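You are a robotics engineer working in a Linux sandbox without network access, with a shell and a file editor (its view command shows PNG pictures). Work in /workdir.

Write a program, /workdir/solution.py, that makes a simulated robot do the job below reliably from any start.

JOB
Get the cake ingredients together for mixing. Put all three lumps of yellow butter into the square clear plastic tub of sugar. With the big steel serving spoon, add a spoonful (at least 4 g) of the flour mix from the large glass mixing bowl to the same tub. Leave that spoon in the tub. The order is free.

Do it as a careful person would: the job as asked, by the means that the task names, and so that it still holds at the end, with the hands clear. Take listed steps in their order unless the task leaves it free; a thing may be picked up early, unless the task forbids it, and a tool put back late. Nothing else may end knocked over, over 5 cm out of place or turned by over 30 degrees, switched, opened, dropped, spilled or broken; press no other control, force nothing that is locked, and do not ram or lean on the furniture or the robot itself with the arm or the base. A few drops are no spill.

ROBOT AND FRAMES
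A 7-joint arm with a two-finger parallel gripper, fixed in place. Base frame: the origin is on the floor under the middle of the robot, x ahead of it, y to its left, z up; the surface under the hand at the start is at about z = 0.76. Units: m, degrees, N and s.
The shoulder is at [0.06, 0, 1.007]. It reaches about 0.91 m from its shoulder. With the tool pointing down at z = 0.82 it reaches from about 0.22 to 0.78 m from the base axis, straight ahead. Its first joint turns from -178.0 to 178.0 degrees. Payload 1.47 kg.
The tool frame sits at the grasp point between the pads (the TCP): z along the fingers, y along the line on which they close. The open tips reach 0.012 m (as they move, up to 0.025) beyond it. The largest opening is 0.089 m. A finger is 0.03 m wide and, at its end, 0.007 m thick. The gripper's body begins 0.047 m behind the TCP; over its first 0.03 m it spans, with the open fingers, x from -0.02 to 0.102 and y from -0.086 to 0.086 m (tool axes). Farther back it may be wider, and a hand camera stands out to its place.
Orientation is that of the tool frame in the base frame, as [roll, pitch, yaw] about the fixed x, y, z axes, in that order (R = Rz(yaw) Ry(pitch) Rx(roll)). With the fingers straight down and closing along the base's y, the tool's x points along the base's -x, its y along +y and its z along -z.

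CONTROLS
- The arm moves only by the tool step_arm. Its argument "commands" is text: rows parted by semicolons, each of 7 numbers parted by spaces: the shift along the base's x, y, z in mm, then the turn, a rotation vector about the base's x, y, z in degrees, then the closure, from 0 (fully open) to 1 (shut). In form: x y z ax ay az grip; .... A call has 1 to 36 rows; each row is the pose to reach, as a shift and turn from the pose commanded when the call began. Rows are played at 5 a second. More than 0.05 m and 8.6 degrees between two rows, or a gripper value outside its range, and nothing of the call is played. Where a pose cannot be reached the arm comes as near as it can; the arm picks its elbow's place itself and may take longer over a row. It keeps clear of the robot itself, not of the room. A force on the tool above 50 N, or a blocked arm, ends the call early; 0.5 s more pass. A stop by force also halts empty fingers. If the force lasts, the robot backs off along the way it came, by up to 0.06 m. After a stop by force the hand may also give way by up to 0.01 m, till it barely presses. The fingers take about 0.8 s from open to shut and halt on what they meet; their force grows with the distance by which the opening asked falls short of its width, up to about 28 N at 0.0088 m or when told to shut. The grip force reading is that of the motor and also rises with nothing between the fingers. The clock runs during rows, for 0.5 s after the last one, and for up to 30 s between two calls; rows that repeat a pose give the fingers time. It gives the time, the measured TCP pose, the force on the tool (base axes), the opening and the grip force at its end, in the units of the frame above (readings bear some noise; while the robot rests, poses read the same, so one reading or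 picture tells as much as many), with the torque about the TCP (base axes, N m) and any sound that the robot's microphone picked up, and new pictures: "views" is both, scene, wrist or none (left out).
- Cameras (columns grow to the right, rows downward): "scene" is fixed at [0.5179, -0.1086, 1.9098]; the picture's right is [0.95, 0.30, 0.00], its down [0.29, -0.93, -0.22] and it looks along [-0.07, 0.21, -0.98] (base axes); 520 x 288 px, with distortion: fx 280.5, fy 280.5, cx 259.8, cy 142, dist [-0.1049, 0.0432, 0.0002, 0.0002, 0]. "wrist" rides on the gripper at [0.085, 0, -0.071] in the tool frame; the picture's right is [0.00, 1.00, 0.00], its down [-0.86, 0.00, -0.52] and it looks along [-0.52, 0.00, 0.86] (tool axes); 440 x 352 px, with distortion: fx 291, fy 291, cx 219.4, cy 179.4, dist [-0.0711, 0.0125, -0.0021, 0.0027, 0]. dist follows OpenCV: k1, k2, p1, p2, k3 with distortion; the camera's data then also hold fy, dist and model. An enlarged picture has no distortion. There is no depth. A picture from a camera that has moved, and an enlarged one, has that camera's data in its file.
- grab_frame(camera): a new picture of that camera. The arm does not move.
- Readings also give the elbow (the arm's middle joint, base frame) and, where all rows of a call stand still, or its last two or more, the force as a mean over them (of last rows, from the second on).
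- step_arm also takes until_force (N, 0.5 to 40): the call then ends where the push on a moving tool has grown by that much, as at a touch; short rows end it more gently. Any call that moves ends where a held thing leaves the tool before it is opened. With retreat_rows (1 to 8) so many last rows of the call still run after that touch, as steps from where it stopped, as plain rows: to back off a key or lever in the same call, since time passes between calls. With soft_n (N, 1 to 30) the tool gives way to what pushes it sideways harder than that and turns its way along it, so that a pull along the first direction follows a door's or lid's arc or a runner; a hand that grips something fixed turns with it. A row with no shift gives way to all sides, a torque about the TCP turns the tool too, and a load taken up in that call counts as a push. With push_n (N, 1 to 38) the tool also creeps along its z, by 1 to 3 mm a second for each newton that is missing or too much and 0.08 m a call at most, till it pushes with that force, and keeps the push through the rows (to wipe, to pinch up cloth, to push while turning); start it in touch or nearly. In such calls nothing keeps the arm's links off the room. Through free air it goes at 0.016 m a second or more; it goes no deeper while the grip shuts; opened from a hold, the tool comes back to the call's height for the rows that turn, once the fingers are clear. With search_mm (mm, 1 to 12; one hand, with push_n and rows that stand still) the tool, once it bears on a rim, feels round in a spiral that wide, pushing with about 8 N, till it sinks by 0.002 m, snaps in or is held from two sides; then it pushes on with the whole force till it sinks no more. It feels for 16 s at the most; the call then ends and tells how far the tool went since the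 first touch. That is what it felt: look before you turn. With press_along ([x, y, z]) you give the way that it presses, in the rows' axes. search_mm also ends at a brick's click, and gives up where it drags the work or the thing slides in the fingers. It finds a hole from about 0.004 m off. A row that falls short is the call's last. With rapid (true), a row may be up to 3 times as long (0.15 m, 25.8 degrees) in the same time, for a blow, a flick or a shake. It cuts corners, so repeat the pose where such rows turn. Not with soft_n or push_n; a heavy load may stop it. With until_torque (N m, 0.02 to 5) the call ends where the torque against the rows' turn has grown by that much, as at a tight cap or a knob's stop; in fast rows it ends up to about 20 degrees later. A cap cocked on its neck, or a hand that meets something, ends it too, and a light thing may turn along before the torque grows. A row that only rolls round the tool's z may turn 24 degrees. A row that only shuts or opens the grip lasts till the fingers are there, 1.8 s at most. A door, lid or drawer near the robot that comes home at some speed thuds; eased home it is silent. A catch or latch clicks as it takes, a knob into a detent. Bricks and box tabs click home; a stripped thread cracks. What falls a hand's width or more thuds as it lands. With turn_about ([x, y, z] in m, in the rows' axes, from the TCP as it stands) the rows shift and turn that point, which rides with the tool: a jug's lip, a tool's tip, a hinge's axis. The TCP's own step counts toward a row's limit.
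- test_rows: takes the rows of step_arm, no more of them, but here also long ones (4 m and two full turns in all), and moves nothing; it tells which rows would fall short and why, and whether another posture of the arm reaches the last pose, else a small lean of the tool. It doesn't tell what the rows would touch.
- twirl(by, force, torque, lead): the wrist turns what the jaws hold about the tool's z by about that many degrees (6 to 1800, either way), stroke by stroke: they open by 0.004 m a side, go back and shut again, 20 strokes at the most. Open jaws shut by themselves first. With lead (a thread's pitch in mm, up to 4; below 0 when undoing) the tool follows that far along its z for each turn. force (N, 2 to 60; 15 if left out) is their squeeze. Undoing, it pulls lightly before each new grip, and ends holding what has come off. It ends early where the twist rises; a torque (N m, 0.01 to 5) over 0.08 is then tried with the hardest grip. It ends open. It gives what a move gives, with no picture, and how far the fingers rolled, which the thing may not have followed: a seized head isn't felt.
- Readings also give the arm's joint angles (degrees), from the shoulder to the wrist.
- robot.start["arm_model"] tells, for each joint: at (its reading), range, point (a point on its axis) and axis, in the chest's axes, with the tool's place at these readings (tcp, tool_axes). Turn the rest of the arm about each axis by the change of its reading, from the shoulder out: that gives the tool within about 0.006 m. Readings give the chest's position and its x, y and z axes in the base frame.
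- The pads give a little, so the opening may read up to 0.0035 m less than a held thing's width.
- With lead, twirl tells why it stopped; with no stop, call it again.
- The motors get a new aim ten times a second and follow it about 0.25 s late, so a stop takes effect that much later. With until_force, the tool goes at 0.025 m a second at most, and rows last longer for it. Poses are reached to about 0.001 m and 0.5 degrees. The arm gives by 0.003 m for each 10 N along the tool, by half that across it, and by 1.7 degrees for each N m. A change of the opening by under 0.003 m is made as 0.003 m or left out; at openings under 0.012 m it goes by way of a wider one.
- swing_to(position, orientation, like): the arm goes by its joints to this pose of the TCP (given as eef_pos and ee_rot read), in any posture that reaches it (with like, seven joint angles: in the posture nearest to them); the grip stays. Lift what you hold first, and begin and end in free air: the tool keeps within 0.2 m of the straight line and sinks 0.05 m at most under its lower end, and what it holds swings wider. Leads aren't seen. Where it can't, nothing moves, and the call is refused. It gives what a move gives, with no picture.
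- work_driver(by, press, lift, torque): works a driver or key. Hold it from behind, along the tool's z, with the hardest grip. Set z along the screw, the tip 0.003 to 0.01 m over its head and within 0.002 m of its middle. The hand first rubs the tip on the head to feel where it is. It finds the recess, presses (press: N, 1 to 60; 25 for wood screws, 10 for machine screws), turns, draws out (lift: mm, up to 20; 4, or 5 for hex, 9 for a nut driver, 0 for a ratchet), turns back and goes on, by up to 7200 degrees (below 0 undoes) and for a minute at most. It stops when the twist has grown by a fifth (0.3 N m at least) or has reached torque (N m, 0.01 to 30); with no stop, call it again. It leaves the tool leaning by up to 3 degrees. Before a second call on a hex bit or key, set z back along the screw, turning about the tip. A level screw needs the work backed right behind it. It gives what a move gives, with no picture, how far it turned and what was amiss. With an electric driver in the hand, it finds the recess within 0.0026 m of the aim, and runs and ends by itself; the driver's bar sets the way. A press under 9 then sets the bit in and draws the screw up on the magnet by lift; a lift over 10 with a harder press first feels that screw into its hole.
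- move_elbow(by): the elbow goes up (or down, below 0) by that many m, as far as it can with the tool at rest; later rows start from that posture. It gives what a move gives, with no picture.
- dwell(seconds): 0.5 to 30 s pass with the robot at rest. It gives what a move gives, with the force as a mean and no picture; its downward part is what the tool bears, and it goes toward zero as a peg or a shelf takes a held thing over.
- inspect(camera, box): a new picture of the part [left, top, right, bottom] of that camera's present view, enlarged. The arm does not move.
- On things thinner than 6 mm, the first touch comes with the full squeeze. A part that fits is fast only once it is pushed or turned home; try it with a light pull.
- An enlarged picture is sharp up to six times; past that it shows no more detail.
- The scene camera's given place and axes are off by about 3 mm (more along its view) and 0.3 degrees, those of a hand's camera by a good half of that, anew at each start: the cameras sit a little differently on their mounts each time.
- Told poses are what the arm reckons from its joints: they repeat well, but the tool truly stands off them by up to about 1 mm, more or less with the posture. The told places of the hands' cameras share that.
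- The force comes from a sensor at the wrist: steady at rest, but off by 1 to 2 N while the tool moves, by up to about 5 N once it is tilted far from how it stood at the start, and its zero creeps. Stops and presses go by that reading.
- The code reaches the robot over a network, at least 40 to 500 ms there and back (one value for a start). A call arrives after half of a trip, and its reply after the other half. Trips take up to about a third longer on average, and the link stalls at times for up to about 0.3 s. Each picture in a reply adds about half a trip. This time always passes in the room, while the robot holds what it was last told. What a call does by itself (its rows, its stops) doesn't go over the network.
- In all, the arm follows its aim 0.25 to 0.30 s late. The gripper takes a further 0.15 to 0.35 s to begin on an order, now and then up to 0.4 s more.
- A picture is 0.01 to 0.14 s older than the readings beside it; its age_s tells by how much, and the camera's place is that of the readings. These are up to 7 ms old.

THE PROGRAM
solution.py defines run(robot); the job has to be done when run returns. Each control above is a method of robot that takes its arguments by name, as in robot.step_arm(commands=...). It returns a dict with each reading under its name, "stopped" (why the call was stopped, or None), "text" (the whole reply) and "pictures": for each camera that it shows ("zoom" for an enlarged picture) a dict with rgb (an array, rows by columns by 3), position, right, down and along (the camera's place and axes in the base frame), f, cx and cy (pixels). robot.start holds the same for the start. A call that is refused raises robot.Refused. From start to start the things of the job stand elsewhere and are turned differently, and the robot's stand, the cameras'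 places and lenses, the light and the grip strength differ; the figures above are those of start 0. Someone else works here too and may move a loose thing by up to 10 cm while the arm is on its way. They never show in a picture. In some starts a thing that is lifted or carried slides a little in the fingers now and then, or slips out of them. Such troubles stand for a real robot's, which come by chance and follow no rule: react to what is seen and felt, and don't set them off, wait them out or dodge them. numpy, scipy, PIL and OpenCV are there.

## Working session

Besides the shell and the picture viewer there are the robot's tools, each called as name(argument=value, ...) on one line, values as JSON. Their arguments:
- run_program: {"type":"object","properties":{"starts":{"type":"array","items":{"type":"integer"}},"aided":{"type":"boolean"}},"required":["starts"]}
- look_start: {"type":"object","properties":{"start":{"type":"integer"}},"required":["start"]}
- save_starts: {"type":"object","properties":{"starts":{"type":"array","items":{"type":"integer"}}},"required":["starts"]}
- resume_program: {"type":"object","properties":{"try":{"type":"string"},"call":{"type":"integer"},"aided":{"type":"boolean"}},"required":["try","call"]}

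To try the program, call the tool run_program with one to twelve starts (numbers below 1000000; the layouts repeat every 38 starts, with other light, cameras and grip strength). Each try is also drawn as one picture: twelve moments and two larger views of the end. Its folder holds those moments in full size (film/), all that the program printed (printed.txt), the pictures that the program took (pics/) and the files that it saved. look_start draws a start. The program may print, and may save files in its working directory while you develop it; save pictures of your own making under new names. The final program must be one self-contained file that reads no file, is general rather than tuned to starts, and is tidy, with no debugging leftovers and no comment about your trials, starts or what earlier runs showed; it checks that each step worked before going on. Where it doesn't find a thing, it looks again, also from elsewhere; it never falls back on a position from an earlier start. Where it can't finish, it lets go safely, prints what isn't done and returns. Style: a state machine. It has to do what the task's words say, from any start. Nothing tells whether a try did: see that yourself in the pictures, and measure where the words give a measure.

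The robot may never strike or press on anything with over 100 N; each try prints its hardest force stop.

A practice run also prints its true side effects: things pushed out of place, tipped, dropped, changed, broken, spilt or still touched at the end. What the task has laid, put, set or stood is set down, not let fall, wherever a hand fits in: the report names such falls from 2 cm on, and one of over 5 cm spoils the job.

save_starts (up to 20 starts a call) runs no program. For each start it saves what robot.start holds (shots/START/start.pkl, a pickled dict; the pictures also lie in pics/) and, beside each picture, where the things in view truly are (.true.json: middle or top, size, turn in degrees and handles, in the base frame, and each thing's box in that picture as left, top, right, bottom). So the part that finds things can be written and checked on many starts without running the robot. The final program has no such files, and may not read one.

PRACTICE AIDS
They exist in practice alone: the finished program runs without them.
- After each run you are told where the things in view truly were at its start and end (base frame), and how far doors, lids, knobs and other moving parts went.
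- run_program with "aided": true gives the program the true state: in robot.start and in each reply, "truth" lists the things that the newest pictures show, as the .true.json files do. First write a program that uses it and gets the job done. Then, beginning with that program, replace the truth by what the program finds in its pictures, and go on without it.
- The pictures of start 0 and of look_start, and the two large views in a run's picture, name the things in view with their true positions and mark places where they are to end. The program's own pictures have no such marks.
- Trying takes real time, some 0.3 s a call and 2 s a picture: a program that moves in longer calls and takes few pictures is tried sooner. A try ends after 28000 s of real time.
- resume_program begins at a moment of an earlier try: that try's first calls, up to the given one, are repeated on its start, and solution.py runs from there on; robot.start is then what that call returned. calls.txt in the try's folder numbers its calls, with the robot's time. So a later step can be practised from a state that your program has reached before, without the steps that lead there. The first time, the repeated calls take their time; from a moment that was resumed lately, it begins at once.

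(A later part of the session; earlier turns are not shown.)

```bash
cd /workdir; cat src/f_job.py
```

```text
# ---------------------------------------------------------------- the job


class Job:
    """The state machine. Each state is a method that does one step, checks it and returns the next state."""

    MOST_TROUBLES = 16
    MOST_MISSES = 6  # at one place of a lump
    MOST_REFILLS = 5

    def __init__(self, robot):
        self.robot = robot
        self.arm = Arm(robot)
        self.model = self.arm.model
        self.scene = View(robot.start["pictures"]["scene"])
        self.work = self.model.azimuth(self.scene.at_level(self.scene.size / 2, TABLE))
        self.tub = self.bowl = self.spoon = self.lump = self.target = self.grip = None
        self.held = None  # points on the lump in the fingers, in tool axes
        self.hold = None  # how the spoon sits in the fingers
        self.corner = None  # heading of the tub's corner that its handle is to lie in
        self.butter = np.zeros((0, 3))
        self.missed = []  # places where a lump could not be taken, once for each time
        self.blocked = []  # poses round a lump that the hand did not get to
        self.troubles = self.refills = self.lumps_in = self.lumps_lost = 0
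        self.slipped = False  # a lump has left the fingers, and it may have fallen into the tub
        self.fallen_in = 0  # lumps that seem to have done so; they count only once the table is seen to be clear
        self.spoon_left = False  # the spoon was let go of within the tub
        self.flour_in = self.spoon_in = False

    def run(self):
        state = self.survey
        while state:
            try:
                state = state()
            except (Trouble, self.robot.Refused) as trouble:
                print(f"{state.__name__}: {trouble}")
                self.troubles += 1
                if self.troubles < self.MOST_TROUBLES:
                    state = self.recover
                else:
                    state = self.give_up if self.troubles == self.MOST_TROUBLES else None
        self.report()

    def report(self):
        undone = [f"{LUMPS - self.lumps_in} of the lumps of butter"] * (self.lumps_in < LUMPS)
        undone += ["a spoonful of flour"] * (not self.flour_in) + ["the spoon"] * (not self.spoon_in)
        if undone:
            print(f"Not done. Not known to be in the tub: {', '.join(undone)}.")
        else:
            print("Done: the butter, a spoonful of flour and the spoon are in the tub.")

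    # -------- looking round

    @property
    def wants_lump(self):
        return self.held is None and self.hold is None and self.lumps_in + self.lumps_lost < LUMPS

    def misses(self, place):
        return sum(level_gap(place, other) < 0.03 for other in self.missed)

    def park(self, side):
        """Take the hand so far round from the work, out of the scene camera's way."""
        azimuth = float(np.clip(self.work + side * (1 if self.work > -30 else -1), -130, 110))
        place = at_height(self.model.shoulder + 0.42 * toward(azimuth), TABLE + 0.34)
        self.arm.travel(Pose(place, azimuth, 10))
        self.arm.restore_posture()

    def take_stock(self, camera):
        """Note where a new picture shows the tub, the bowl and the next lump; returns the next state, if known."""
        view = self.arm.look(camera)
        if camera == "scene":
            self.scene = view
        lumps, tubs, bowls = likely_places(
            view, lambda place: camera == "scene" and self.model.hidden(self.arm.angles, view.eye, place))

        def closer(places, radius):
            views = (self.arm.enlarge(camera, view, place, radius) if camera == "scene" else view for place in places)
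            return ((place, near) for place, near in zip(places, views) if near is not None)

        if self.tub:
            tubs = [self.tub.centre] + [place for place in tubs if level_gap(place, self.tub.centre) < 0.16]
        for place, near in closer(tubs[:7], 0.15):
            if (tub := find_tub(near, place, 0.11)) and is_hollow(near, tub):
                butter = butter_in(near, tub)
                if self.slipped and len(butter) > len(self.butter) + 18:
                    self.fallen_in += 1
                self.tub, self.butter, self.slipped = tub, butter, False
                break
        for place, near in closer(bowls[:7] if self.bowl is None else [], 0.18):
            bowl, score = find_bowl(near, place, 0.06)
            if score + find_spoon([near], bowl)[1] > 0.85:
                self.bowl = bowl
                break
        lumps = [place for place in lumps if self.wants_lump and self.target is None
                 and self.misses(place) < self.MOST_MISSES
                 and (self.tub is None or self.tub.outside_wall(place) > 0.015)]
        for place, near in closer(sorted(lumps[:5], key=self.misses), 0.07):
            if any(level_gap(one.centre, place) < 0.03 for one in find_lumps(near)):
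                self.target = place
                break
        return self.next_step()

    def next_step(self):
        if self.tub is None:
            return None
        if self.held is not None:
            return self.carry_lump
        if self.wants_lump:
            return None if self.target is None else self.size_up_lump
        if self.spoon_left:
            return self.check
        return None if self.bowl is None else self.size_up_spoon

    def survey(self):
        """With the arm aside, look over the table with the scene camera."""
        self.target = None
        self.park(-80)
        return self.take_stock("scene") or self.search

    def search(self):
        """Look again with the arm on the other side, then with the wrist camera behind the tub and all round."""
        self.park(80)
        if state := self.take_stock("scene"):
            return state
        places = [self.tub.spot(bearing(self.tub.centre - self.scene.eye), 0.1, TABLE)] if self.tub else []
        for radius, turns in ((0.72, (60, 30, 0, -30, -60)), (0.42, (-50, 0, 50))):
            places += [at_height(self.model.shoulder + radius * toward(self.work + turn), TABLE) for turn in turns]
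        if self.held is None:
            self.arm.ask_gap(OPENING)
        for place in places:
            self.arm.travel(plan_overlook(self.model, place, 0.45))
            if state := self.take_stock("wrist"):
                return state
        if self.tub and self.wants_lump:
            print("search: no more butter that can be taken is to be seen on the table")
            self.lumps_in = min(self.lumps_in + self.fallen_in, LUMPS)
            self.lumps_lost = LUMPS - self.lumps_in
            return self.survey
        print(f"search: the {'bowl with the spoon' if self.tub else 'tub'} is not to be seen")
        return self.give_up

    # -------- the butter

    def size_up_lump(self):
        """Look at the lump and at what stands round it, after a miss from another side, and choose the grip."""
        azimuth = self.model.azimuth(self.target)
        aside = (0.0, 0.08, -0.08)[self.misses(self.target) % 3] * toward(azimuth + 90)
        above = plan_overlook(self.model, self.target + aside, 0.37)
        roomy = azimuth + (190 if level_gap(self.target, self.model.shoulder) > 0.4 else 10)
        self.arm.travel(above.shifted(0.035 * toward(roomy)))
        self.arm.restore_posture()
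        views = [self.arm.look_past_fingers()]
        for pose in (above.shifted(0.035 * toward(roomy - 90)), above):
            self.arm.move(pose)
            views.append(self.arm.look_past_fingers())
        self.tub = find_tub(views[-1], self.tub.centre, 0.02) or self.tub
        near = [one for one in find_lumps(views[-1])
                if level_gap(one.centre, self.target) < 0.13 and self.tub.outside_wall(one.centre) > 0.01]
        if not near:
            raise Trouble("no lump lies where one was expected")
        self.lump = min(near, key=lambda one: level_gap(one.centre, self.target)).lump()
        self.target = self.lump.centre
        self.grip = plan_lump_grip(self.model, self.lump, [self.scene, views[-1]], find_relief(views, self.lump),
                                   self.tub, self.bowl, self.blocked)
        return self.grip_lump

    def lump_is_gone(self):
        """Look for the lump from close by, unless it has been found at this same place again and again."""
        return self.misses(self.lump.centre) < 2 and shows_lump_gone(self.arm.look("wrist"), self.lump)

    def grip_lump(self):
        """Lower the open jaws round the lump, seeing that it is still there, and close them gently."""
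        grip = self.grip
        self.arm.ask_gap(grip.width + JAW_ROOM)
        self.blocked.append(grip.pose)
        way = [*self.model.ascent(grip.entry, TRAVEL)[::-1], grip.entry]
        self.arm.travel(way[0])
        for leg in (way[1:], [grip.pose]):
            free = self.arm.feel(*leg, force=3.0) and not self.arm.leant
            if not free or self.lump_is_gone():
                self.arm.move(*(pose for pose in way[::-1] if pose.p[2] > self.arm.pose.p[2]), speed=0.08)
                raise Trouble("the lump is no longer where it was seen" if free else "something was in the hand's way")
        self.blocked.pop()
        self.arm.close_gently(grip.width + 0.007)
        self.held = grip.pose.to_tool(self.lump.surface())
        self.arm.move(grip.pose.shifted(0.008 * UP), speed=0.03)
        self.keep_lump()
        self.arm.move(grip.entry, speed=0.08)
        return self.carry_lump

    def keep_lump(self):
        """Make sure that the lump is still in the fingers, and take up any slack."""
        if self.arm.squeeze < EMPTY:
            raise Trouble("the lump has left the fingers")
        if self.arm.squeeze < SLACK:
            self.arm.set_gap(self.arm.asked - Arm.LEAST_STEP)

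    def release_pose(self, headings):
        _, corner = plan_headings(self.model, SpoonHold(8.0), self.bowl, self.tub, self.butter)
        return plan_release(self.model, self.tub, headings, self.held, self.arm.gap, self.butter, corner)

    def carry_lump(self):
        """Bring the lump over the tub and find the tub from close by."""
        self.keep_lump()
        self.arm.travel(self.model.raised(self.release_pose(self.tub.corners()), HOVER))
        self.keep_lump()
        self.tub = find_tub(self.arm.look("wrist"), self.tub.centre, 0.12)
        return self.release_lump if self.tub else self.survey

    def release_lump(self):
        """Lower the lump into the tub as far as the hand fits, let go, and see that it lies there."""
        release = self.release_pose([self.tub.corner_near(self.arm.pose.heading)])
        above = replace(release, p=at_height(release.p, TUB_RIM + 0.05))
        self.arm.travel(above, TUB_RIM + 0.06)
        self.arm.feel(release, force=2.5)
        if self.arm.pose.to_base(self.held)[:, 2].min() > TUB_RIM - 0.012:
            raise Trouble("the lump met something before it was in the tub")
        self.arm.set_gap(self.arm.gap + RELEASE_ROOM)
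        self.held = None
        self.arm.move(above, self.model.raised(above, HOVER), speed=0.08)
        if not len(butter_in(self.arm.look("wrist"), self.tub)):
            raise Trouble("no butter shows in the tub")
        self.lumps_in += 1
        return self.survey

    # -------- the flour and the spoon

    def size_up_spoon(self):
        """Look down on the bowl, and then on the spoon's handle from both sides."""
        self.arm.ask_gap(OPENING)
        for distance, inward in ((0.34, 0.0), (0.38, 0.04)):
            place = self.bowl - inward * toward(self.model.azimuth(self.bowl))
            self.arm.travel(plan_overlook(self.model, place, distance))
            self.arm.restore_posture()
            views = [self.arm.look("wrist")]
            bowl, score = find_bowl(views[0], self.bowl, 0.12)
            if score < 0.25:
                continue
            rough, _ = find_spoon(views, bowl)
            for side in (-0.04, 0.04):
                self.arm.travel(plan_overlook(self.model, rough.point(0.04, side), distance - 0.04))
                views.append(self.arm.look("wrist"))
            self.spoon, score = find_spoon(views, bowl)
            if score > 0.3:
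                self.bowl = bowl
                return self.grip_spoon
        self.bowl = None
        raise Trouble("the spoon is not to be seen in the bowl")

    def grip_spoon(self):
        """Take the handle by its edges, near the spoon's middle."""
        hold, pose = plan_spoon_grip(self.model, self.spoon, self.bowl)
        self.arm.ask_gap(SPOON_GAP)
        self.arm.travel(pose.backed(0.05))
        if not self.arm.feel(pose, force=3.0):
            raise Trouble("the fingers met something on their way round the handle")
        self.arm.set_gap(0.0)
        self.keep_spoon()
        self.hold = hold
        return self.scoop if hold.station == BALANCE else self.refill

    def keep_spoon(self):
        if not 0.004 < self.arm.gap < 0.018:
            raise Trouble("the handle is not in the fingers")

    def shows_flour(self, view, **strictness):
        """Whether a wrist picture shows flour on the spoon; if so, note how the spoon sits in the fingers now."""
        self.keep_spoon()
        hold = find_load(view, Pose.of(*self.arm.measured()), self.hold, **strictness)
        self.hold = hold or self.hold
        return hold is not None

    def well_filled(self, poses):
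        """Whether there is flour on the spoon, and it has not been tilted too far in these poses."""
        return self.shows_flour(self.arm.look("wrist")) and self.hold.steepest(poses) < SPILLING

    def scoop(self):
        """Draw the buried head up through the flour, so that it comes out heaped."""
        dig = plan_dig(self.model, self.hold, self.arm.pose)
        self.arm.move(*dig, speed=0.025, turn_rate=12)
        return self.level_spoon if self.well_filled(dig[-1:]) else self.refill

    def level_spoon(self):
        """Low over the bowl, let loose flour drop off and turn the spoon the way that it is carried; then level it."""
        hold = self.hold
        heading, self.corner = plan_headings(self.model, hold, self.bowl, self.tub, self.butter)
        if heading is None:
            return self.refill
        carry = plan_carry(self.model, hold, over_bowl(self.model, self.bowl, heading), self.tub, heading)
        if hold.steepest(carry) > STEEP and self.refills < self.MOST_REFILLS - 1:
            return self.refill
        settle = np.clip(hold.steepest(carry) + 10, SETTLE, SPILLING - 6)
        turn = plan_turn(self.model, hold, self.arm.pose, self.bowl, heading, settle, BOWL_RIM + 0.01)
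        self.arm.move(*turn, carry[0], speed=0.08, turn_rate=30)
        if not self.well_filled(turn):
            return self.refill
        return self.level_spoon if self.hold.pitch > hold.pitch + 4 else self.carry_spoon

    def carry_spoon(self):
        """Carry the spoon straight to the tub, and look at both from there."""
        spoon = self.hold.spoon(self.arm.pose)
        self.arm.move(*plan_carry(self.model, self.hold, spoon.point(Spoon.HEAD), self.tub, spoon.heading), speed=0.1)
        view = self.arm.look("wrist")
        if not self.shows_flour(view, least=0.38):
            raise Trouble("the flour is no longer on the spoon")
        outline = self.hold.outline()
        screens = (finger_points(self.arm.gap), outline[outline[:, 0] > 0])
        tub = find_tub(view, self.tub.centre, 0.12, [self.arm.pose.to_base(points) for points in screens])
        if tub is None:
            raise Trouble("the tub is not under the spoon")
        self.tub = tub
        return self.pour

    def pour(self):
        """Tip the flour off within the tub, and once more if it clings."""
        spoon = self.hold.spoon(self.arm.pose)
        above = plan_carry(self.model, self.hold, spoon.point(Spoon.HEAD), self.tub, spoon.heading)[-1]
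        tipping = plan_pour(self.model, self.hold, self.tub, spoon.heading, self.tub.corner_near(self.corner))
        for poses, turn_rate in (([above, *tipping], 18), (tipping[-2:], 40)):
            self.arm.move(*poses, speed=0.04, turn_rate=turn_rate)
            self.arm.rest(1.0)
            self.keep_spoon()
            self.flour_in = find_load(self.arm.look("wrist"), self.arm.pose, self.hold) is None
            if self.flour_in:
                break
        return self.leave_spoon

    @property
    def head_in_tub(self):
        return self.tub.outside_wall(self.hold.spoon(self.arm.pose).point(Spoon.HEAD)) < 0

    def let_go_of_spoon(self):
        self.arm.set_gap(SPOON_GAP)
        self.spoon_left = self.head_in_tub
        self.spoon, self.hold = self.hold.spoon(self.arm.pose), None
        self.arm.move(self.arm.pose.backed(0.03).shifted(0.02 * UP), speed=0.06)
        self.arm.rise(0.09)

    def put_spoon_back(self, heading):
        """Push the spoon deep into the flour, with its handle this way, and lean it on the bowl's rim."""
        *above, deep, leaning = plan_plunge(self.model, self.hold, self.bowl, heading)
        turn = plan_turn(self.model, self.hold, self.arm.pose, self.bowl, heading)
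        self.arm.move(*turn, *above, speed=0.08, turn_rate=30)
        if not self.arm.feel(deep, force=4.0):
            self.arm.rise(0.01)
            self.arm.feel(replace(leaning, p=at_height(leaning.p, self.arm.pose.p[2] - 0.01)), force=4.0)
        self.arm.feel(leaning, force=4.0)
        self.let_go_of_spoon()

    def refill(self):
        """Stand the spoon in a fresh part of the flour, to take it anew."""
        self.refills += 1
        if self.refills > self.MOST_REFILLS:
            print("refill: no spoonful of flour could be brought to the tub")
            return self.give_up
        azimuth = self.model.azimuth(self.bowl)
        away = -np.sign(wrap(bearing(self.tub.centre - self.bowl) - azimuth))
        self.put_spoon_back(azimuth + away * (80 if self.refills % 2 else 10))
        return self.size_up_spoon

    def leave_spoon(self):
        """Stand the spoon's tip on what is in the tub, lean the handle toward the rim and let go."""
        rest = plan_spoon_rest(self.model, self.tub, self.hold, self.arm.pose.heading)
        self.arm.move(rest.shifted(0.065 * UP), speed=0.04, turn_rate=18)
        self.arm.feel(rest, force=1.5)
        self.arm.feel(plan_spoon_lean(self.tub, self.hold, self.arm.pose), force=1.5)
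        self.let_go_of_spoon()
        return self.check

    def check(self):
        """With the hand clear, see that the spoon has stayed in the tub."""
        self.arm.ask_gap(OPENING)
        for distance, sideways in ((0.32, 0.0), (0.36, 0.06), (0.36, -0.06)):
            place = self.tub.spot(self.model.azimuth(self.tub.centre) + 90, sideways, TUB_RIM)
            self.arm.travel(plan_overlook(self.model, place, distance))
            self.spoon_in = shows_handle(self.arm.look("wrist"), self.tub, self.spoon.heading)
            if self.spoon_in:
                break
        return None

    # -------- when a step has failed

    def recover(self):
        """Go on from what the fingers hold now."""
        self.arm.rest(1.0)
        if self.hold is not None and self.arm.gap > 0.004:
            if self.flour_in:
                return self.leave_spoon
            if self.hold.spoon(self.arm.pose).point(Spoon.TIP)[2] < TUB_RIM + 0.01:
                self.arm.rise(0.07)
            self.arm.move(*plan_turn(self.model, self.hold, self.arm.pose, self.bowl, self.arm.pose.heading), speed=0.1)
            self.take_stock("scene")
            return self.level_spoon
        if self.hold is not None and self.head_in_tub:
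            self.let_go_of_spoon()
            return self.check
        if self.held is not None and self.arm.squeeze > EMPTY:
            return self.carry_lump if self.tub else self.survey
        if self.target is not None:
            self.missed.append(self.target)
        self.slipped = self.held is not None
        self.held = self.hold = None
        self.arm.set_gap(max(self.arm.gap + RELEASE_ROOM, SPOON_GAP))
        if self.arm.pose.p[2] < HOVER:
            self.arm.rise(0.07)
        return self.survey

    def give_up(self):
        """Put back whatever is held, and take the hand clear."""
        if self.held is not None:
            self.arm.travel(self.grip.entry)
            self.arm.feel(self.grip.pose, force=2.5)
        elif self.hold is not None:
            self.put_spoon_back(self.model.azimuth(self.bowl))
        self.arm.set_gap(max(self.arm.gap + RELEASE_ROOM, SPOON_GAP))
        self.held = self.hold = None
        self.arm.rise(0.07)
        self.park(-80)
        return None


def run(robot):
    Job(robot).run()
```

```bash
cd /workdir; cat src/e_plan.py
```

```text
# ---------------------------------------------------------------- planning


def cheapest(options, feasible, what):
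    """The first feasible option in the order of cost; options are (cost, option) pairs."""
    for _, option in sorted(options, key=lambda pair: pair[0]):
        if feasible(option):
            return option
    raise Trouble(f"no way was found to {what}")


def plan_overlook(model, target, distance):
    """A pose high above the table from which the wrist camera sees the target."""
    azimuth = model.azimuth(target)
    poses = [Pose.viewing(target, distance, azimuth, lean) for lean in (20, 5, 35, 50, 65)]
    return cheapest(enumerate(model.raised(pose, TRAVEL) for pose in poses), model.reaches, "look there")


@dataclass
class Grip:
    """The pose in which the jaws close on a lump of this width, and the pose from which they come to it."""

    pose: Pose
    entry: Pose
    width: float


def ways_to_grip(lump, azimuth, tub):
    """Rows of heading, lean, and how far short of the lump's middle the TCP stays along the heading.

    A lump at the edge of the reach, or close to the tub's wall, is taken by the fingertips with a strong lean.
    """
    headings = lump.yaw + np.arange(0, 360, 15)
    to_tub = headings[np.abs(wrap(headings - bearing(tub.centre - lump.centre))) < 68]
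    return np.vstack([
        grid(headings, (-30, -15, 0, 15, 25, 35, 45, 55), [0]),
        grid(azimuth + np.arange(-20, 21, 10), [58], (0, 0.005, 0.01, 0.015)),
        grid(to_tub, (45, 58), (0.006, 0.012)),
        grid(to_tub + 180, (-45, -30, -18), (-0.006, -0.012)),
    ])


def plan_lump_grip(model, lump, views, relief, tub, bowl, blocked):
    """The grip across a narrow side of the lump that keeps the hand and the arm farthest from everything else.

    A lump is widest at its foot, so the fingers go down almost to the table. Grips like the blocked poses come last.
    """
    masks = [(view, clutter(view, lump)) for view in views]
    others = KDTree(relief[tub.outside_wall(relief) > 0.025])
    azimuth = model.azimuth(lump.centre)

    def room_round(points):
        return min(tub.clearance(points).min(), 1.0 if bowl is None else bowl_clearance(bowl, points).min())

    def crowding(points, radius):
        return ramp(others.query(points, distance_upper_bound=radius)[0].min(), radius, 0) ** 2

    def unseen(points):
        covered = np.array([view.sample(mask, points, 1.0) for view, mask in masks])
        covered = covered * np.interp(points[:, 2] - TABLE, (0.06, 0.14, 0.23, 0.26), (1, 0.5, 0.2, 0))
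        return 2 * covered.min(0).max() + 30 * covered.min(0).mean() + 5 * covered.mean()

    def feasible(grip):
        return (model.reaches(grip.pose, grip.entry.shifted(0.025 * UP))
                and room_round(model.forearm(grip.pose)) > ARM_RADIUS)

    options = []
    for heading, lean, short in ways_to_grip(lump, azimuth, tub):
        turn, skew = abs(wrap(heading - azimuth)), abs(wrap(heading - lump.yaw, 90))
        width = 2 * lump.extent(toward(heading + 90))
        if turn > 150 or width > 0.068:
            continue
        points = np.vstack([hand_points(width + JAW_ROOM), finger_points(width)])
        pose = Pose(lump.centre - short * toward(heading), heading, lean)
        pose = pose.shifted((TABLE + 0.005 - pose.to_base(points)[:, 2].min()) * UP)
        awkward = (60 * max(width - 0.042, 0) + skew / 25 + (lump.slant(toward(heading + 90)) / 10) ** 2
                   + abs(lean - 10) / 50 + (turn / 130) ** 2 + abs(short) / 0.004 + 4 * sum(map(pose.is_like, blocked)))
        for rise, length in ((90, 0.055), (70, 0.14), (110, 0.14)):
            way = toward(heading, rise)
            path = np.outer(np.arange(0, 0.15, 0.02), way)[:, None]
            hand, wrist = ((pose.to_base(part) + path).reshape(-1, 3) for part in (points, wrist_points()))
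            room = min(room_round(hand), room_round(wrist) - ARM_RADIUS)
            if room < 0.003:
                continue
            risk = (10 * ramp(room, 0.016, 0) + 30 * crowding(hand, 0.014) + 60 * crowding(wrist, ARM_RADIUS + 0.01)
                    + unseen(np.vstack([hand, wrist - 0.7 * ARM_RADIUS * UP])))
            options.append((awkward + risk + abs(rise - 90) / 15, Grip(pose, pose.shifted(length * way), width)))
    return cheapest(options, feasible, "grip the lump")


def lowest_clear(tub, points, margin):
    """How far points above the tub can go straight down before they come within the margin of its wall."""
    drops = np.arange(0, 0.25, 0.002)
    clear = tub.clearance(points - drops[:, None, None] * UP).min(-1) >= margin
    return drops[np.argmin(clear) - 1] if not clear.all() else drops[-1]


def plan_release(model, tub, headings, held, gap, butter, handle_corner):
    """The pose with one of these headings that brings the held lump (points in tool axes) lowest over a free part
    of the tub's floor, away from the corner that the spoon's tip will need."""
    hand = hand_points(gap + RELEASE_ROOM)
    tip_corner = np.zeros(3) if handle_corner is None else -toward(handle_corner)
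    options = []
    for heading, lean, distance in grid(headings, range(-20, 21, 10), np.arange(-0.03, 0.031, 0.01)):
        turn = abs(wrap(heading - model.azimuth(tub.centre)))
        if turn > 140:
            continue
        high = Pose.holding(held.mean(0), tub.spot(heading, distance, HOVER), heading, lean)
        lump = high.to_base(held)
        drop = min(lowest_clear(tub, high.to_base(hand), 0.004), lowest_clear(tub, lump, 0.004))
        fall = lump[:, 2].min() - drop - SUGAR
        crowd = np.sum(np.linalg.norm((butter - lump.mean(0))[:, :2], axis=1) < 0.028)
        in_the_way = max(distance * toward(heading) @ tip_corner, 0)
        cost = 100 * fall + 0.02 * crowd - 30 * abs(distance) + 80 * in_the_way + (turn / 200) ** 2
        if fall < 0.08:
            options.append((cost, high.shifted(-drop * UP)))
    return cheapest(options, lambda pose: model.reaches(pose, pose.shifted(0.1 * UP)), "lower the lump into the tub")


def within_reach(model, hold, station, place, heading, tilt):
    """The pose that brings a station of the spoon to a place, tilted no more beyond this than the reach demands."""
    poses = (hold.pose(station, place, heading, tilt + more) for more in range(0, 31, 3))
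    return cheapest(enumerate(poses), model.reaches, "reach there with the spoon")


def plan_spoon_grip(model, spoon, bowl):
    """The hold and its pose: at the spoon's balance, or as near to it as the bowl's rim lets the fingers come.

    A tool that leans less than the spoon has the head in its camera's view.
    """
    fingers = np.vstack([finger_points(SPOON_GAP), finger_points(0.01)])

    def feasible(option):
        hold, pose = option
        lifted = hold.pose(Spoon.HEAD, dug_out(spoon), spoon.heading, SCOOPED if hold.station == BALANCE else 40)
        return (glass_clearance(bowl, pose.to_base(fingers)).min() > 0.004
                and model.reaches(pose, pose.backed(0.06), lifted))

    holds = [SpoonHold(pitch, BALANCE + more) for more, pitch in grid(np.arange(0, 0.1, 0.01), range(6, -15, -2))]
    poses = [hold.pose(hold.station, spoon.point(hold.station), spoon.heading, spoon.tilt) for hold in holds]
    return cheapest(enumerate(zip(holds, poses)), feasible, "grip the spoon")


def dug_out(spoon):
    """Where the head of a spoon that is stuck in the flour comes out of it."""
    return at_height(spoon.point(Spoon.HEAD) - 0.025 * toward(spoon.heading), BOWL_RIM)


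def plan_dig(model, hold, pose):
    """Poses that draw the buried head up and out of the flour until the spoon is nearly level."""
    spoon = hold.spoon(pose)
    places, tilts = np.linspace(spoon.point(Spoon.HEAD), dug_out(spoon), 4), np.linspace(spoon.tilt, SCOOPED, 4)
    return [within_reach(model, hold, Spoon.HEAD, place, spoon.heading, tilt)
            for place, tilt in zip(places[1:], tilts[1:])]


def plan_plunge(model, hold, bowl, heading):
    """Poses that take the held spoon's tip from above the bowl steeply into the flour, and push it on
    under the flour until the handle is down on the rim. The first pose has a spoon within the bowl however far it
    has swivelled down in the fingers."""
    steps = ((-0.07, 0.125, SETTLE), (0.02, 0.085, 52), (-0.012, 0.016, 52), (-0.056, 0.014, 34))
    middle = at_height(bowl, TABLE)
    return [within_reach(model, hold, Spoon.TIP, middle + distance * toward(heading) + height * UP, heading, tilt)
            for distance, height, tilt in steps]


def near_side(model, place, heading, distance):
    """A place moved across the heading toward the shoulder, by this much if the heading is square to that way."""
    across = toward(heading + 90)
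    return place - distance * across * (across @ toward(model.azimuth(place)))


def over_bowl(model, bowl, heading, z=CARRY):
    """A place for the spoon's head at which both it and the fingers are over the bowl."""
    return at_height(near_side(model, bowl, heading, 0.025) - 0.045 * toward(heading), z)


def plan_turn(model, hold, pose, bowl, heading, tilt=SETTLE, z=CARRY):
    """Poses that bring the spoon's head to this height over the bowl and turn the spoon to this heading."""
    azimuth = model.azimuth(bowl)
    first, last = (azimuth + wrap(one - azimuth) for one in (pose.heading, heading))
    return [within_reach(model, hold, Spoon.HEAD, over_bowl(model, bowl, one, z), one, tilt)
            for one in np.linspace(first, last, int(abs(last - first) / 20) + 2)]


def plan_carry(model, hold, start, tub, heading):
    """Poses that take the spoon's head from a place straight to above the tub, as level as they can."""
    places = np.linspace(start, tub.spot(heading, -0.022, CARRY), 4)
    return [within_reach(model, hold, Spoon.HEAD, place, heading, LEVEL) for place in places]


def plan_pour(model, hold, tub, heading, corner):
    """Over the tub the handle turns from this heading to the corner; then the head sinks below the rim as it tilts."""
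    turn = wrap(corner - heading)
    steps = [(near_side(model, tub.spot(one, -0.042, TUB_RIM + 0.035), one, 0.015), one, LEVEL)
             for one in heading + np.linspace(0, turn, int(abs(turn) / 15) + 1)[1:]]
    steps += [(tub.spot(corner, distance, TUB_RIM - depth), corner, tilt)
              for distance, depth, tilt in ((-0.042, 0.0, 12), (-0.04, 0.02, 24), (-0.038, 0.04, 40), (-0.035, 0.05, 60))]
    return [within_reach(model, hold, Spoon.TIP, *step) for step in steps]


def plan_headings(model, hold, bowl, tub, butter):
    """The ways that the handle is to point as the flour is carried and as it is poured; None if it can't be done.

    It is poured with the handle over a corner of the tub, where the tip finds room. It is carried the same way, or
    as far aside as brings the hand within reach with the spoon level.
    """
    azimuth, options = model.azimuth(tub.centre), []
    for corner, aside in grid(tub.corners(), (0, 20, 40, 60)):
        heading = corner + aside * np.sign(wrap(corner - azimuth))
        start = over_bowl(model, tub.centre if bowl is None else bowl, heading)
        turns = np.abs([wrap(heading - model.azimuth(start)), wrap(heading - azimuth), wrap(corner - azimuth)])
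        crowd = np.sum(np.linalg.norm((butter - tub.spot(corner, -0.04, 0))[:, :2], axis=1) < 0.022)
        if turns.max() <= 150:
            options.append((crowd / 25 + abs(turns[0] - 70) / 90 + aside / 40, heading, corner, start))
    best = (np.inf, None, None)
    for cost, heading, corner, start in sorted(options, key=lambda option: option[0]):
        if cost >= best[0]:
            break
        with suppress(Trouble):
            plan_pour(model, hold, tub, heading, corner)
            tilt = hold.steepest(plan_carry(model, hold, start, tub, heading))
            best = min(best, (cost + tilt / 10 + (tilt / 12) ** 2, heading, corner))
    return best[1:]


def plan_spoon_rest(model, tub, hold, heading):
    """The pose, as near as the hand allows to how the spoon will lie, that brings its tip down to the sugar."""
    hand, outline = hand_points(SPOON_GAP), hold.outline()
    options = []
    for distance, tilt in grid(np.arange(-0.052, -0.029, 0.004), range(40, 63, 2)):
        high = hold.pose(Spoon.TIP, tub.spot(heading, distance, TUB_RIM), heading, tilt)
        drop = min(lowest_clear(tub, high.to_base(hand), 0.004), lowest_clear(tub, high.to_base(outline), 0.0),
                   TUB_RIM - SUGAR + 0.005)
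        low = high.shifted(-drop * UP)
        options.append((hold.spoon(low).centre[2] - drop, low))
    return cheapest(options, model.reaches, "stand the spoon in the tub")


def plan_spoon_lean(tub, hold, pose):
    """From a pose with the spoon's tip down, the one that leans it as far toward the rim as the hand allows."""
    hand, outline, spoon = hand_points(SPOON_GAP), hold.outline(), hold.spoon(pose)
    for tilt in np.arange(spoon.tilt, 30, -1.0):
        lower = hold.pose(Spoon.TIP, spoon.point(Spoon.TIP), spoon.heading, tilt)
        upper = lower.to_base(outline[outline[:, 0] > -0.03])
        if tub.clearance(lower.to_base(hand)).min() < 0.003 or tub.clearance(upper).min() < 0.003:
            break
        pose = lower
    return pose
```

```bash
cd /workdir; cat src/a_base.py
```

```text
"""Put three lumps of butter, a spoonful of flour and the serving spoon into the tub of sugar.

The job is a state machine (class Job):

    for each lump:  survey > size_up_lump > grip_lump > carry_lump > release_lump
    then:           survey > size_up_spoon > grip_spoon > scoop > level_spoon > carry_spoon > pour
                    > leave_spoon > check
    when needed:    search, refill, recover, give_up

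Lengths are in m and angles in degrees, in the base frame.
"""

import itertools
from contextlib import suppress
from dataclasses import dataclass, replace

import cv2
import numpy as np
from scipy import ndimage
from scipy.optimize import least_squares, minimize
from scipy.spatial import KDTree
from scipy.spatial.transform import Rotation

TABLE = 0.76
UP = np.array([0.0, 0.0, 1.0])
HOVER = TABLE + 0.23  # height of the TCP at which a held lump clears the tub and the spoon
TRAVEL = TABLE + 0.29  # and at which it clears the tallest things on the table
FREE_AIR = TABLE + 0.36  # height of the TCP at which the arm may swing into another posture
REACH = 0.98  # nothing farther from the base axis can be picked up
LUMPS = 3

TUB_RIM = TABLE + 0.142
SUGAR = TABLE + 0.02
BOWL_RIM = TABLE + 0.106
BOWL_RADIUS = 0.107
FLOUR = TABLE + 0.05

OPENING = 0.0888
JAW_ROOM = 0.024  # how much wider than a lump the jaws stand as they go round it
RELEASE_ROOM = 0.011  # how much they open to let go of it
SPOON_GAP = 0.03  # their opening round the spoon's handle
TOUCH, EMPTY, SLACK, FIRM, IDEAL, CRUSHING = 0.45, 0.8, 3.6, 5.2, 8.8, 12.5  # squeezes on butter, in N
BUTTER_STIFFNESS = 1750.0  # N of squeeze for each m by which the jaws are asked to close

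BALANCE = 0.016  # station on the spoon's handle at which it is held to carry flour
CARRY = TUB_RIM + 0.055  # height at which the spoon's head is carried
LEVEL = 2.0  # tilt at which the spoon carries flour over the table
SCOOPED = 5.0  # its tilt as it comes out of the flour
SETTLE = 22.0  # tilt at which loose flour drops off over the bowl
STEEP = 24.0  # tilt beyond which the rest is not safe over the table
SPILLING = 40.0  # tilt beyond which too little of it may be left

ARM_RADIUS = 0.06  # of the wrist and the forearm
CAMERA_ON_TOOL = np.array([0.085, 0.0, -0.071])
CAMERA_PITCH = 31.0  # the wrist camera looks this far back from the tool's z
CAMERA_RISE = 1.8  # px by which it shows things higher than its data have them
WOOD = (0.7, 0.44, 0.29)  # the table's colour in white light


class Trouble(Exception):
    """A step did not work; the job looks again and goes on from what it sees."""


# ---------------------------------------------------------------- geometry


def wrap(angle, period=360.0):
    return (angle + period / 2) % period - period / 2


def toward(heading, rise=0.0):
    """Unit vector(s) with this heading and this angle above the horizontal."""
    heading, rise = np.broadcast_arrays(np.radians(heading), np.radians(rise))
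    return np.stack([np.cos(rise) * np.cos(heading), np.cos(rise) * np.sin(heading), np.sin(rise)], -1)


def bearing(vector):
    return float(np.degrees(np.arctan2(vector[1], vector[0])))


def level_gap(a, b):
    return float(np.hypot(a[0] - b[0], a[1] - b[1]))


def at_height(point, z):
    return np.array([point[0], point[1], z])


def normalised(vectors):
    return vectors / np.linalg.norm(vectors, axis=-1, keepdims=True)


def grid(*axes):
    return np.array(list(itertools.product(*axes)), float)


@dataclass
class Pose:
    """A tool pose with level jaws: the camera is on the heading's side, and the fingers lean that way."""

    p: np.ndarray
    heading: float
    lean: float = 0.0

    @property
    def axes(self):
        x, z = toward(self.heading, self.lean), toward(self.heading, self.lean - 90)
        return np.column_stack([x, np.cross(z, x), z])

    def to_base(self, points):
        return self.p + points @ self.axes.T

    def to_tool(self, points):
        return (points - self.p) @ self.axes

    def shifted(self, shift):
        return replace(self, p=self.p + shift)

    def backed(self, distance):
        return self.shifted(-distance * self.axes[:, 2])

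    def is_like(self, other):
        turn = np.hypot(wrap(self.heading - other.heading), self.lean - other.lean)
        return bool(level_gap(self.p, other.p) < 0.015 and turn < 20)

    @classmethod
    def of(cls, position, axes):
        heading = wrap(bearing(axes[:, 1]) + 90)
        return cls(position, heading, float(np.degrees(np.arctan2(axes[:, 2] @ toward(heading), -axes[2, 2]))))

    @classmethod
    def holding(cls, on_tool, place, heading, lean):
        """The pose that brings a point which rides on the tool to this place."""
        return cls(place - cls(np.zeros(3), heading, lean).to_base(on_tool), heading, lean)

    @classmethod
    def viewing(cls, target, distance, heading, lean):
        """The pose from which the wrist camera has the target in the middle of its picture."""
        camera = target - distance * toward(heading, lean - CAMERA_PITCH - 90)
        return cls.holding(CAMERA_ON_TOOL, camera, heading, lean)


def finger_reach(gap):
    """How far the fingertips stand out beyond the TCP."""
    return 0.026 - 0.0135 * (gap / OPENING) ** 3


def finger_points(gap):
    """Points on the fingers and their linkage, in tool axes."""
    half, tip = gap / 2, finger_reach(gap)
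    knuckle = np.array([0.055 + 0.35 * gap, -0.037 - 3.4 * gap**2])
    link = np.vstack([np.linspace([half + 0.016, tip - 0.04], knuckle, 8), np.linspace(knuckle, [0.052, -0.08], 4)])
    side = np.vstack([
        grid((-0.016, 0, 0.016), [half + 0.007], tip - np.linspace(0, 0.037, 5)),
        grid((-0.009, 0.009), [half + 0.013], tip - np.linspace(0.008, 0.04, 4)),
        [(x, y, z) for x in (-0.007, 0.007) for y, z in link],
    ])
    return np.vstack([side, side * [1, -1, 1]])


def hand_points(gap):
    """Points on the whole hand: fingers, body, connector box and camera."""
    return np.vstack([
        finger_points(gap),
        grid((-0.021, 0.021), np.linspace(-0.052, 0.052, 11), [-0.045]),
        grid((-0.027, 0.027), np.linspace(-0.052, 0.052, 5), [-0.075]),
        grid((-0.038, 0.038), (-0.045, 0, 0.045), (-0.12, -0.16)),
        grid((-0.057, -0.035), (-0.022, 0, 0.022), (-0.078, -0.118)),
        grid((0.05, 0.074), (-0.015, 0, 0.015), [-0.074]),
        grid([0.1], (-0.015, 0, 0.015), [-0.06]),
        grid([0.114], (-0.015, 0, 0.015), [-0.085]),
    ])


def wrist_points():
    """Where the middle of the wrist may be: it stands off the tool's z, on whichever side the arm chooses."""
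    return 0.076 * toward(np.arange(0, 360, 30)) + [0, 0, -0.247]


# ---------------------------------------------------------------- the things


@dataclass
class Lump:
    """A lump of butter as a rounded block (a superellipsoid) that stands on the table."""

    centre: np.ndarray
    yaw: float = 0.0
    half: tuple = (0.021, 0.021, 0.024)

    POWER = 2.8

    @property
    def axes(self):
        return np.column_stack([toward(self.yaw), toward(self.yaw + 90), UP])

    def extent(self, directions):
        """How far it reaches from its centre along each direction."""
        dual = self.POWER / (self.POWER - 1)
        return (np.abs(directions @ self.axes * self.half) ** dual).sum(-1) ** (1 / dual)

    def slant(self, direction):
        """Angle between a direction and the line through the two points that flat jaws touch along it."""
        local = direction @ self.axes * self.half
        touch = self.axes @ (self.half * np.sign(local) * np.abs(local) ** (1 / (self.POWER - 1)))
        return float(np.degrees(np.arccos(min(normalised(touch) @ direction, 1.0))))

    def surface(self):
        rays = toward(*grid(range(0, 360, 30), range(-90, 91, 30)).T)
        rays /= ((np.abs(rays) ** self.POWER).sum(-1) ** (1 / self.POWER))[:, None]
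        return self.centre + (rays * self.half) @ self.axes.T


@dataclass
class Tub:
    """The tapered tub with rounded corners; its centre is given at the height of the rim."""

    centre: np.ndarray
    yaw: float

    @staticmethod
    def outline(yaw, half):
        """Points round a square with the rim's rounded corners, from its middle."""
        angles = np.radians(np.arange(2.5, 360, 5))
        power = 4.75
        radii = half / (np.abs(np.cos(angles)) ** power + np.abs(np.sin(angles)) ** power) ** (1 / power)
        return radii[:, None] * toward(yaw + np.degrees(angles))

    def outside_wall(self, points):
        """Level distance from the inner face of the wall, below zero within the tub."""
        local = np.abs((points - self.centre) @ np.column_stack([toward(self.yaw), toward(self.yaw + 90)]))
        half = np.interp(points[..., 2], (SUGAR, TUB_RIM), (0.047, 0.055))
        corner = np.interp(points[..., 2], (SUGAR, TUB_RIM), (0.018, 0.024))
        beyond = local - (half - corner)[..., None]
        return np.linalg.norm(np.maximum(beyond, 0), axis=-1) + np.minimum(beyond.max(-1), 0) - corner

    def clearance(self, points):
        level = np.abs(self.outside_wall(points) - 0.0045) - 0.0045
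        above = points[..., 2] - TUB_RIM
        return np.where(above > 0, np.hypot(np.maximum(level, 0), above), np.maximum(level, above))

    def corners(self):
        return [wrap(self.yaw + 45 + 90 * k) for k in range(4)]

    def corner_near(self, heading):
        return heading + wrap(self.yaw + 45 - heading, 90)

    def spot(self, heading, distance, z):
        return at_height(self.centre + distance * toward(heading), z)


@dataclass
class Spoon:
    """The serving spoon; heading and tilt are those of the way from its head to the end of its handle."""

    centre: np.ndarray
    heading: float
    tilt: float

    TIP, HEAD, END = -0.1225, -0.087, 0.1225
    STATIONS = (-0.1225, -0.087, -0.045, -0.02, 0.002, 0.024, 0.044, 0.064, 0.084, 0.102, 0.114, 0.1225)
    HALF_WIDTH = (0.006, 0.02, 0.0028, 0.0028, 0.0033, 0.004, 0.005, 0.0062, 0.0075, 0.0082, 0.0074, 0.003)
    ARCH = (0.001, -0.001, 0.003, 0.0058, 0.0065, 0.0058, 0.0035, 0.0005, -0.0022, -0.004, -0.0042, -0.0042)

    @property
    def axes(self):
        along, up = toward(self.heading, self.tilt), toward(self.heading, self.tilt + 90)
        return np.column_stack([along, np.cross(up, along), up])

    @classmethod
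    def resting(cls, middle, radius, floor, heading, offset, station):
        """In a vessel: its tip is at the height of the floor, and this station is on the rim round the middle,
        with the handle so far to the left of it."""
        rim = middle + 0.003 * UP + offset * toward(heading + 90) + np.sqrt(radius**2 - offset**2) * toward(heading)
        length, _, arch = cls.local(station) - cls.local(cls.TIP)
        tilt = np.degrees(np.arcsin(min((rim[2] - floor) / length, 1.0)) - np.arctan2(arch, length))
        return cls(rim - cls(np.zeros(3), heading, tilt).point(station), heading, tilt)

    @classmethod
    def half_width(cls, station):
        return np.interp(station, cls.STATIONS, cls.HALF_WIDTH)

    @classmethod
    def local(cls, station, across=0.0):
        station, across = np.broadcast_arrays(station, across)
        return np.stack([station, across, np.interp(station, cls.STATIONS, cls.ARCH)], -1)

    def point(self, station, across=0.0):
        return self.centre + self.local(station, across) @ self.axes.T


@dataclass
class SpoonHold:
    """How the spoon sits in the fingers: by how much it is steeper than the tool leans, and where it is held.

    The handle tapers, so it is held by the front edges of the pads, and there it swivels when it slides.
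    """

    pitch: float
    station: float = BALANCE

    PIVOT = np.array([0.018, 0.0, 0.006])

    def spoon(self, pose):
        spoon = Spoon(np.zeros(3), pose.heading, pose.lean + self.pitch)
        return replace(spoon, centre=pose.to_base(self.PIVOT) - spoon.point(self.station))

    def pose(self, station, place, heading, tilt):
        """The tool pose that brings a station of the spoon to this place, with this heading and tilt."""
        pose = Pose(np.zeros(3), heading, tilt - self.pitch)
        return pose.shifted(place - self.spoon(pose).point(station))

    def steepest(self, poses):
        """The greatest tilt that the spoon has in these poses."""
        return max(pose.lean for pose in poses) + self.pitch

    def outline(self):
        """Points on the spoon, in tool axes."""
        pose, stations = Pose(np.zeros(3), 0.0), np.arange(Spoon.TIP, Spoon.END, 0.005)
        points = self.spoon(pose).point(stations, np.outer([-1, 0, 1], Spoon.half_width(stations)))
        return pose.to_tool(points.reshape(-1, 3))


def bowl_clearance(bowl, points):
    level = np.linalg.norm((points - bowl)[..., :2], axis=-1) - BOWL_RADIUS
    return np.hypot(np.maximum(level, 0), np.maximum(points[..., 2] - BOWL_RIM, 0))


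def glass_clearance(bowl, points):
    """Distance from the bowl's wall, within it or without."""
    wall = np.interp(points[..., 2], (FLOUR, BOWL_RIM), (BOWL_RADIUS - 0.017, BOWL_RADIUS - 0.004))
    level = np.abs(np.linalg.norm((points - bowl)[..., :2], axis=-1) - wall) - 0.004
    return np.hypot(np.maximum(level, 0), np.maximum(points[..., 2] - BOWL_RIM, 0))
```

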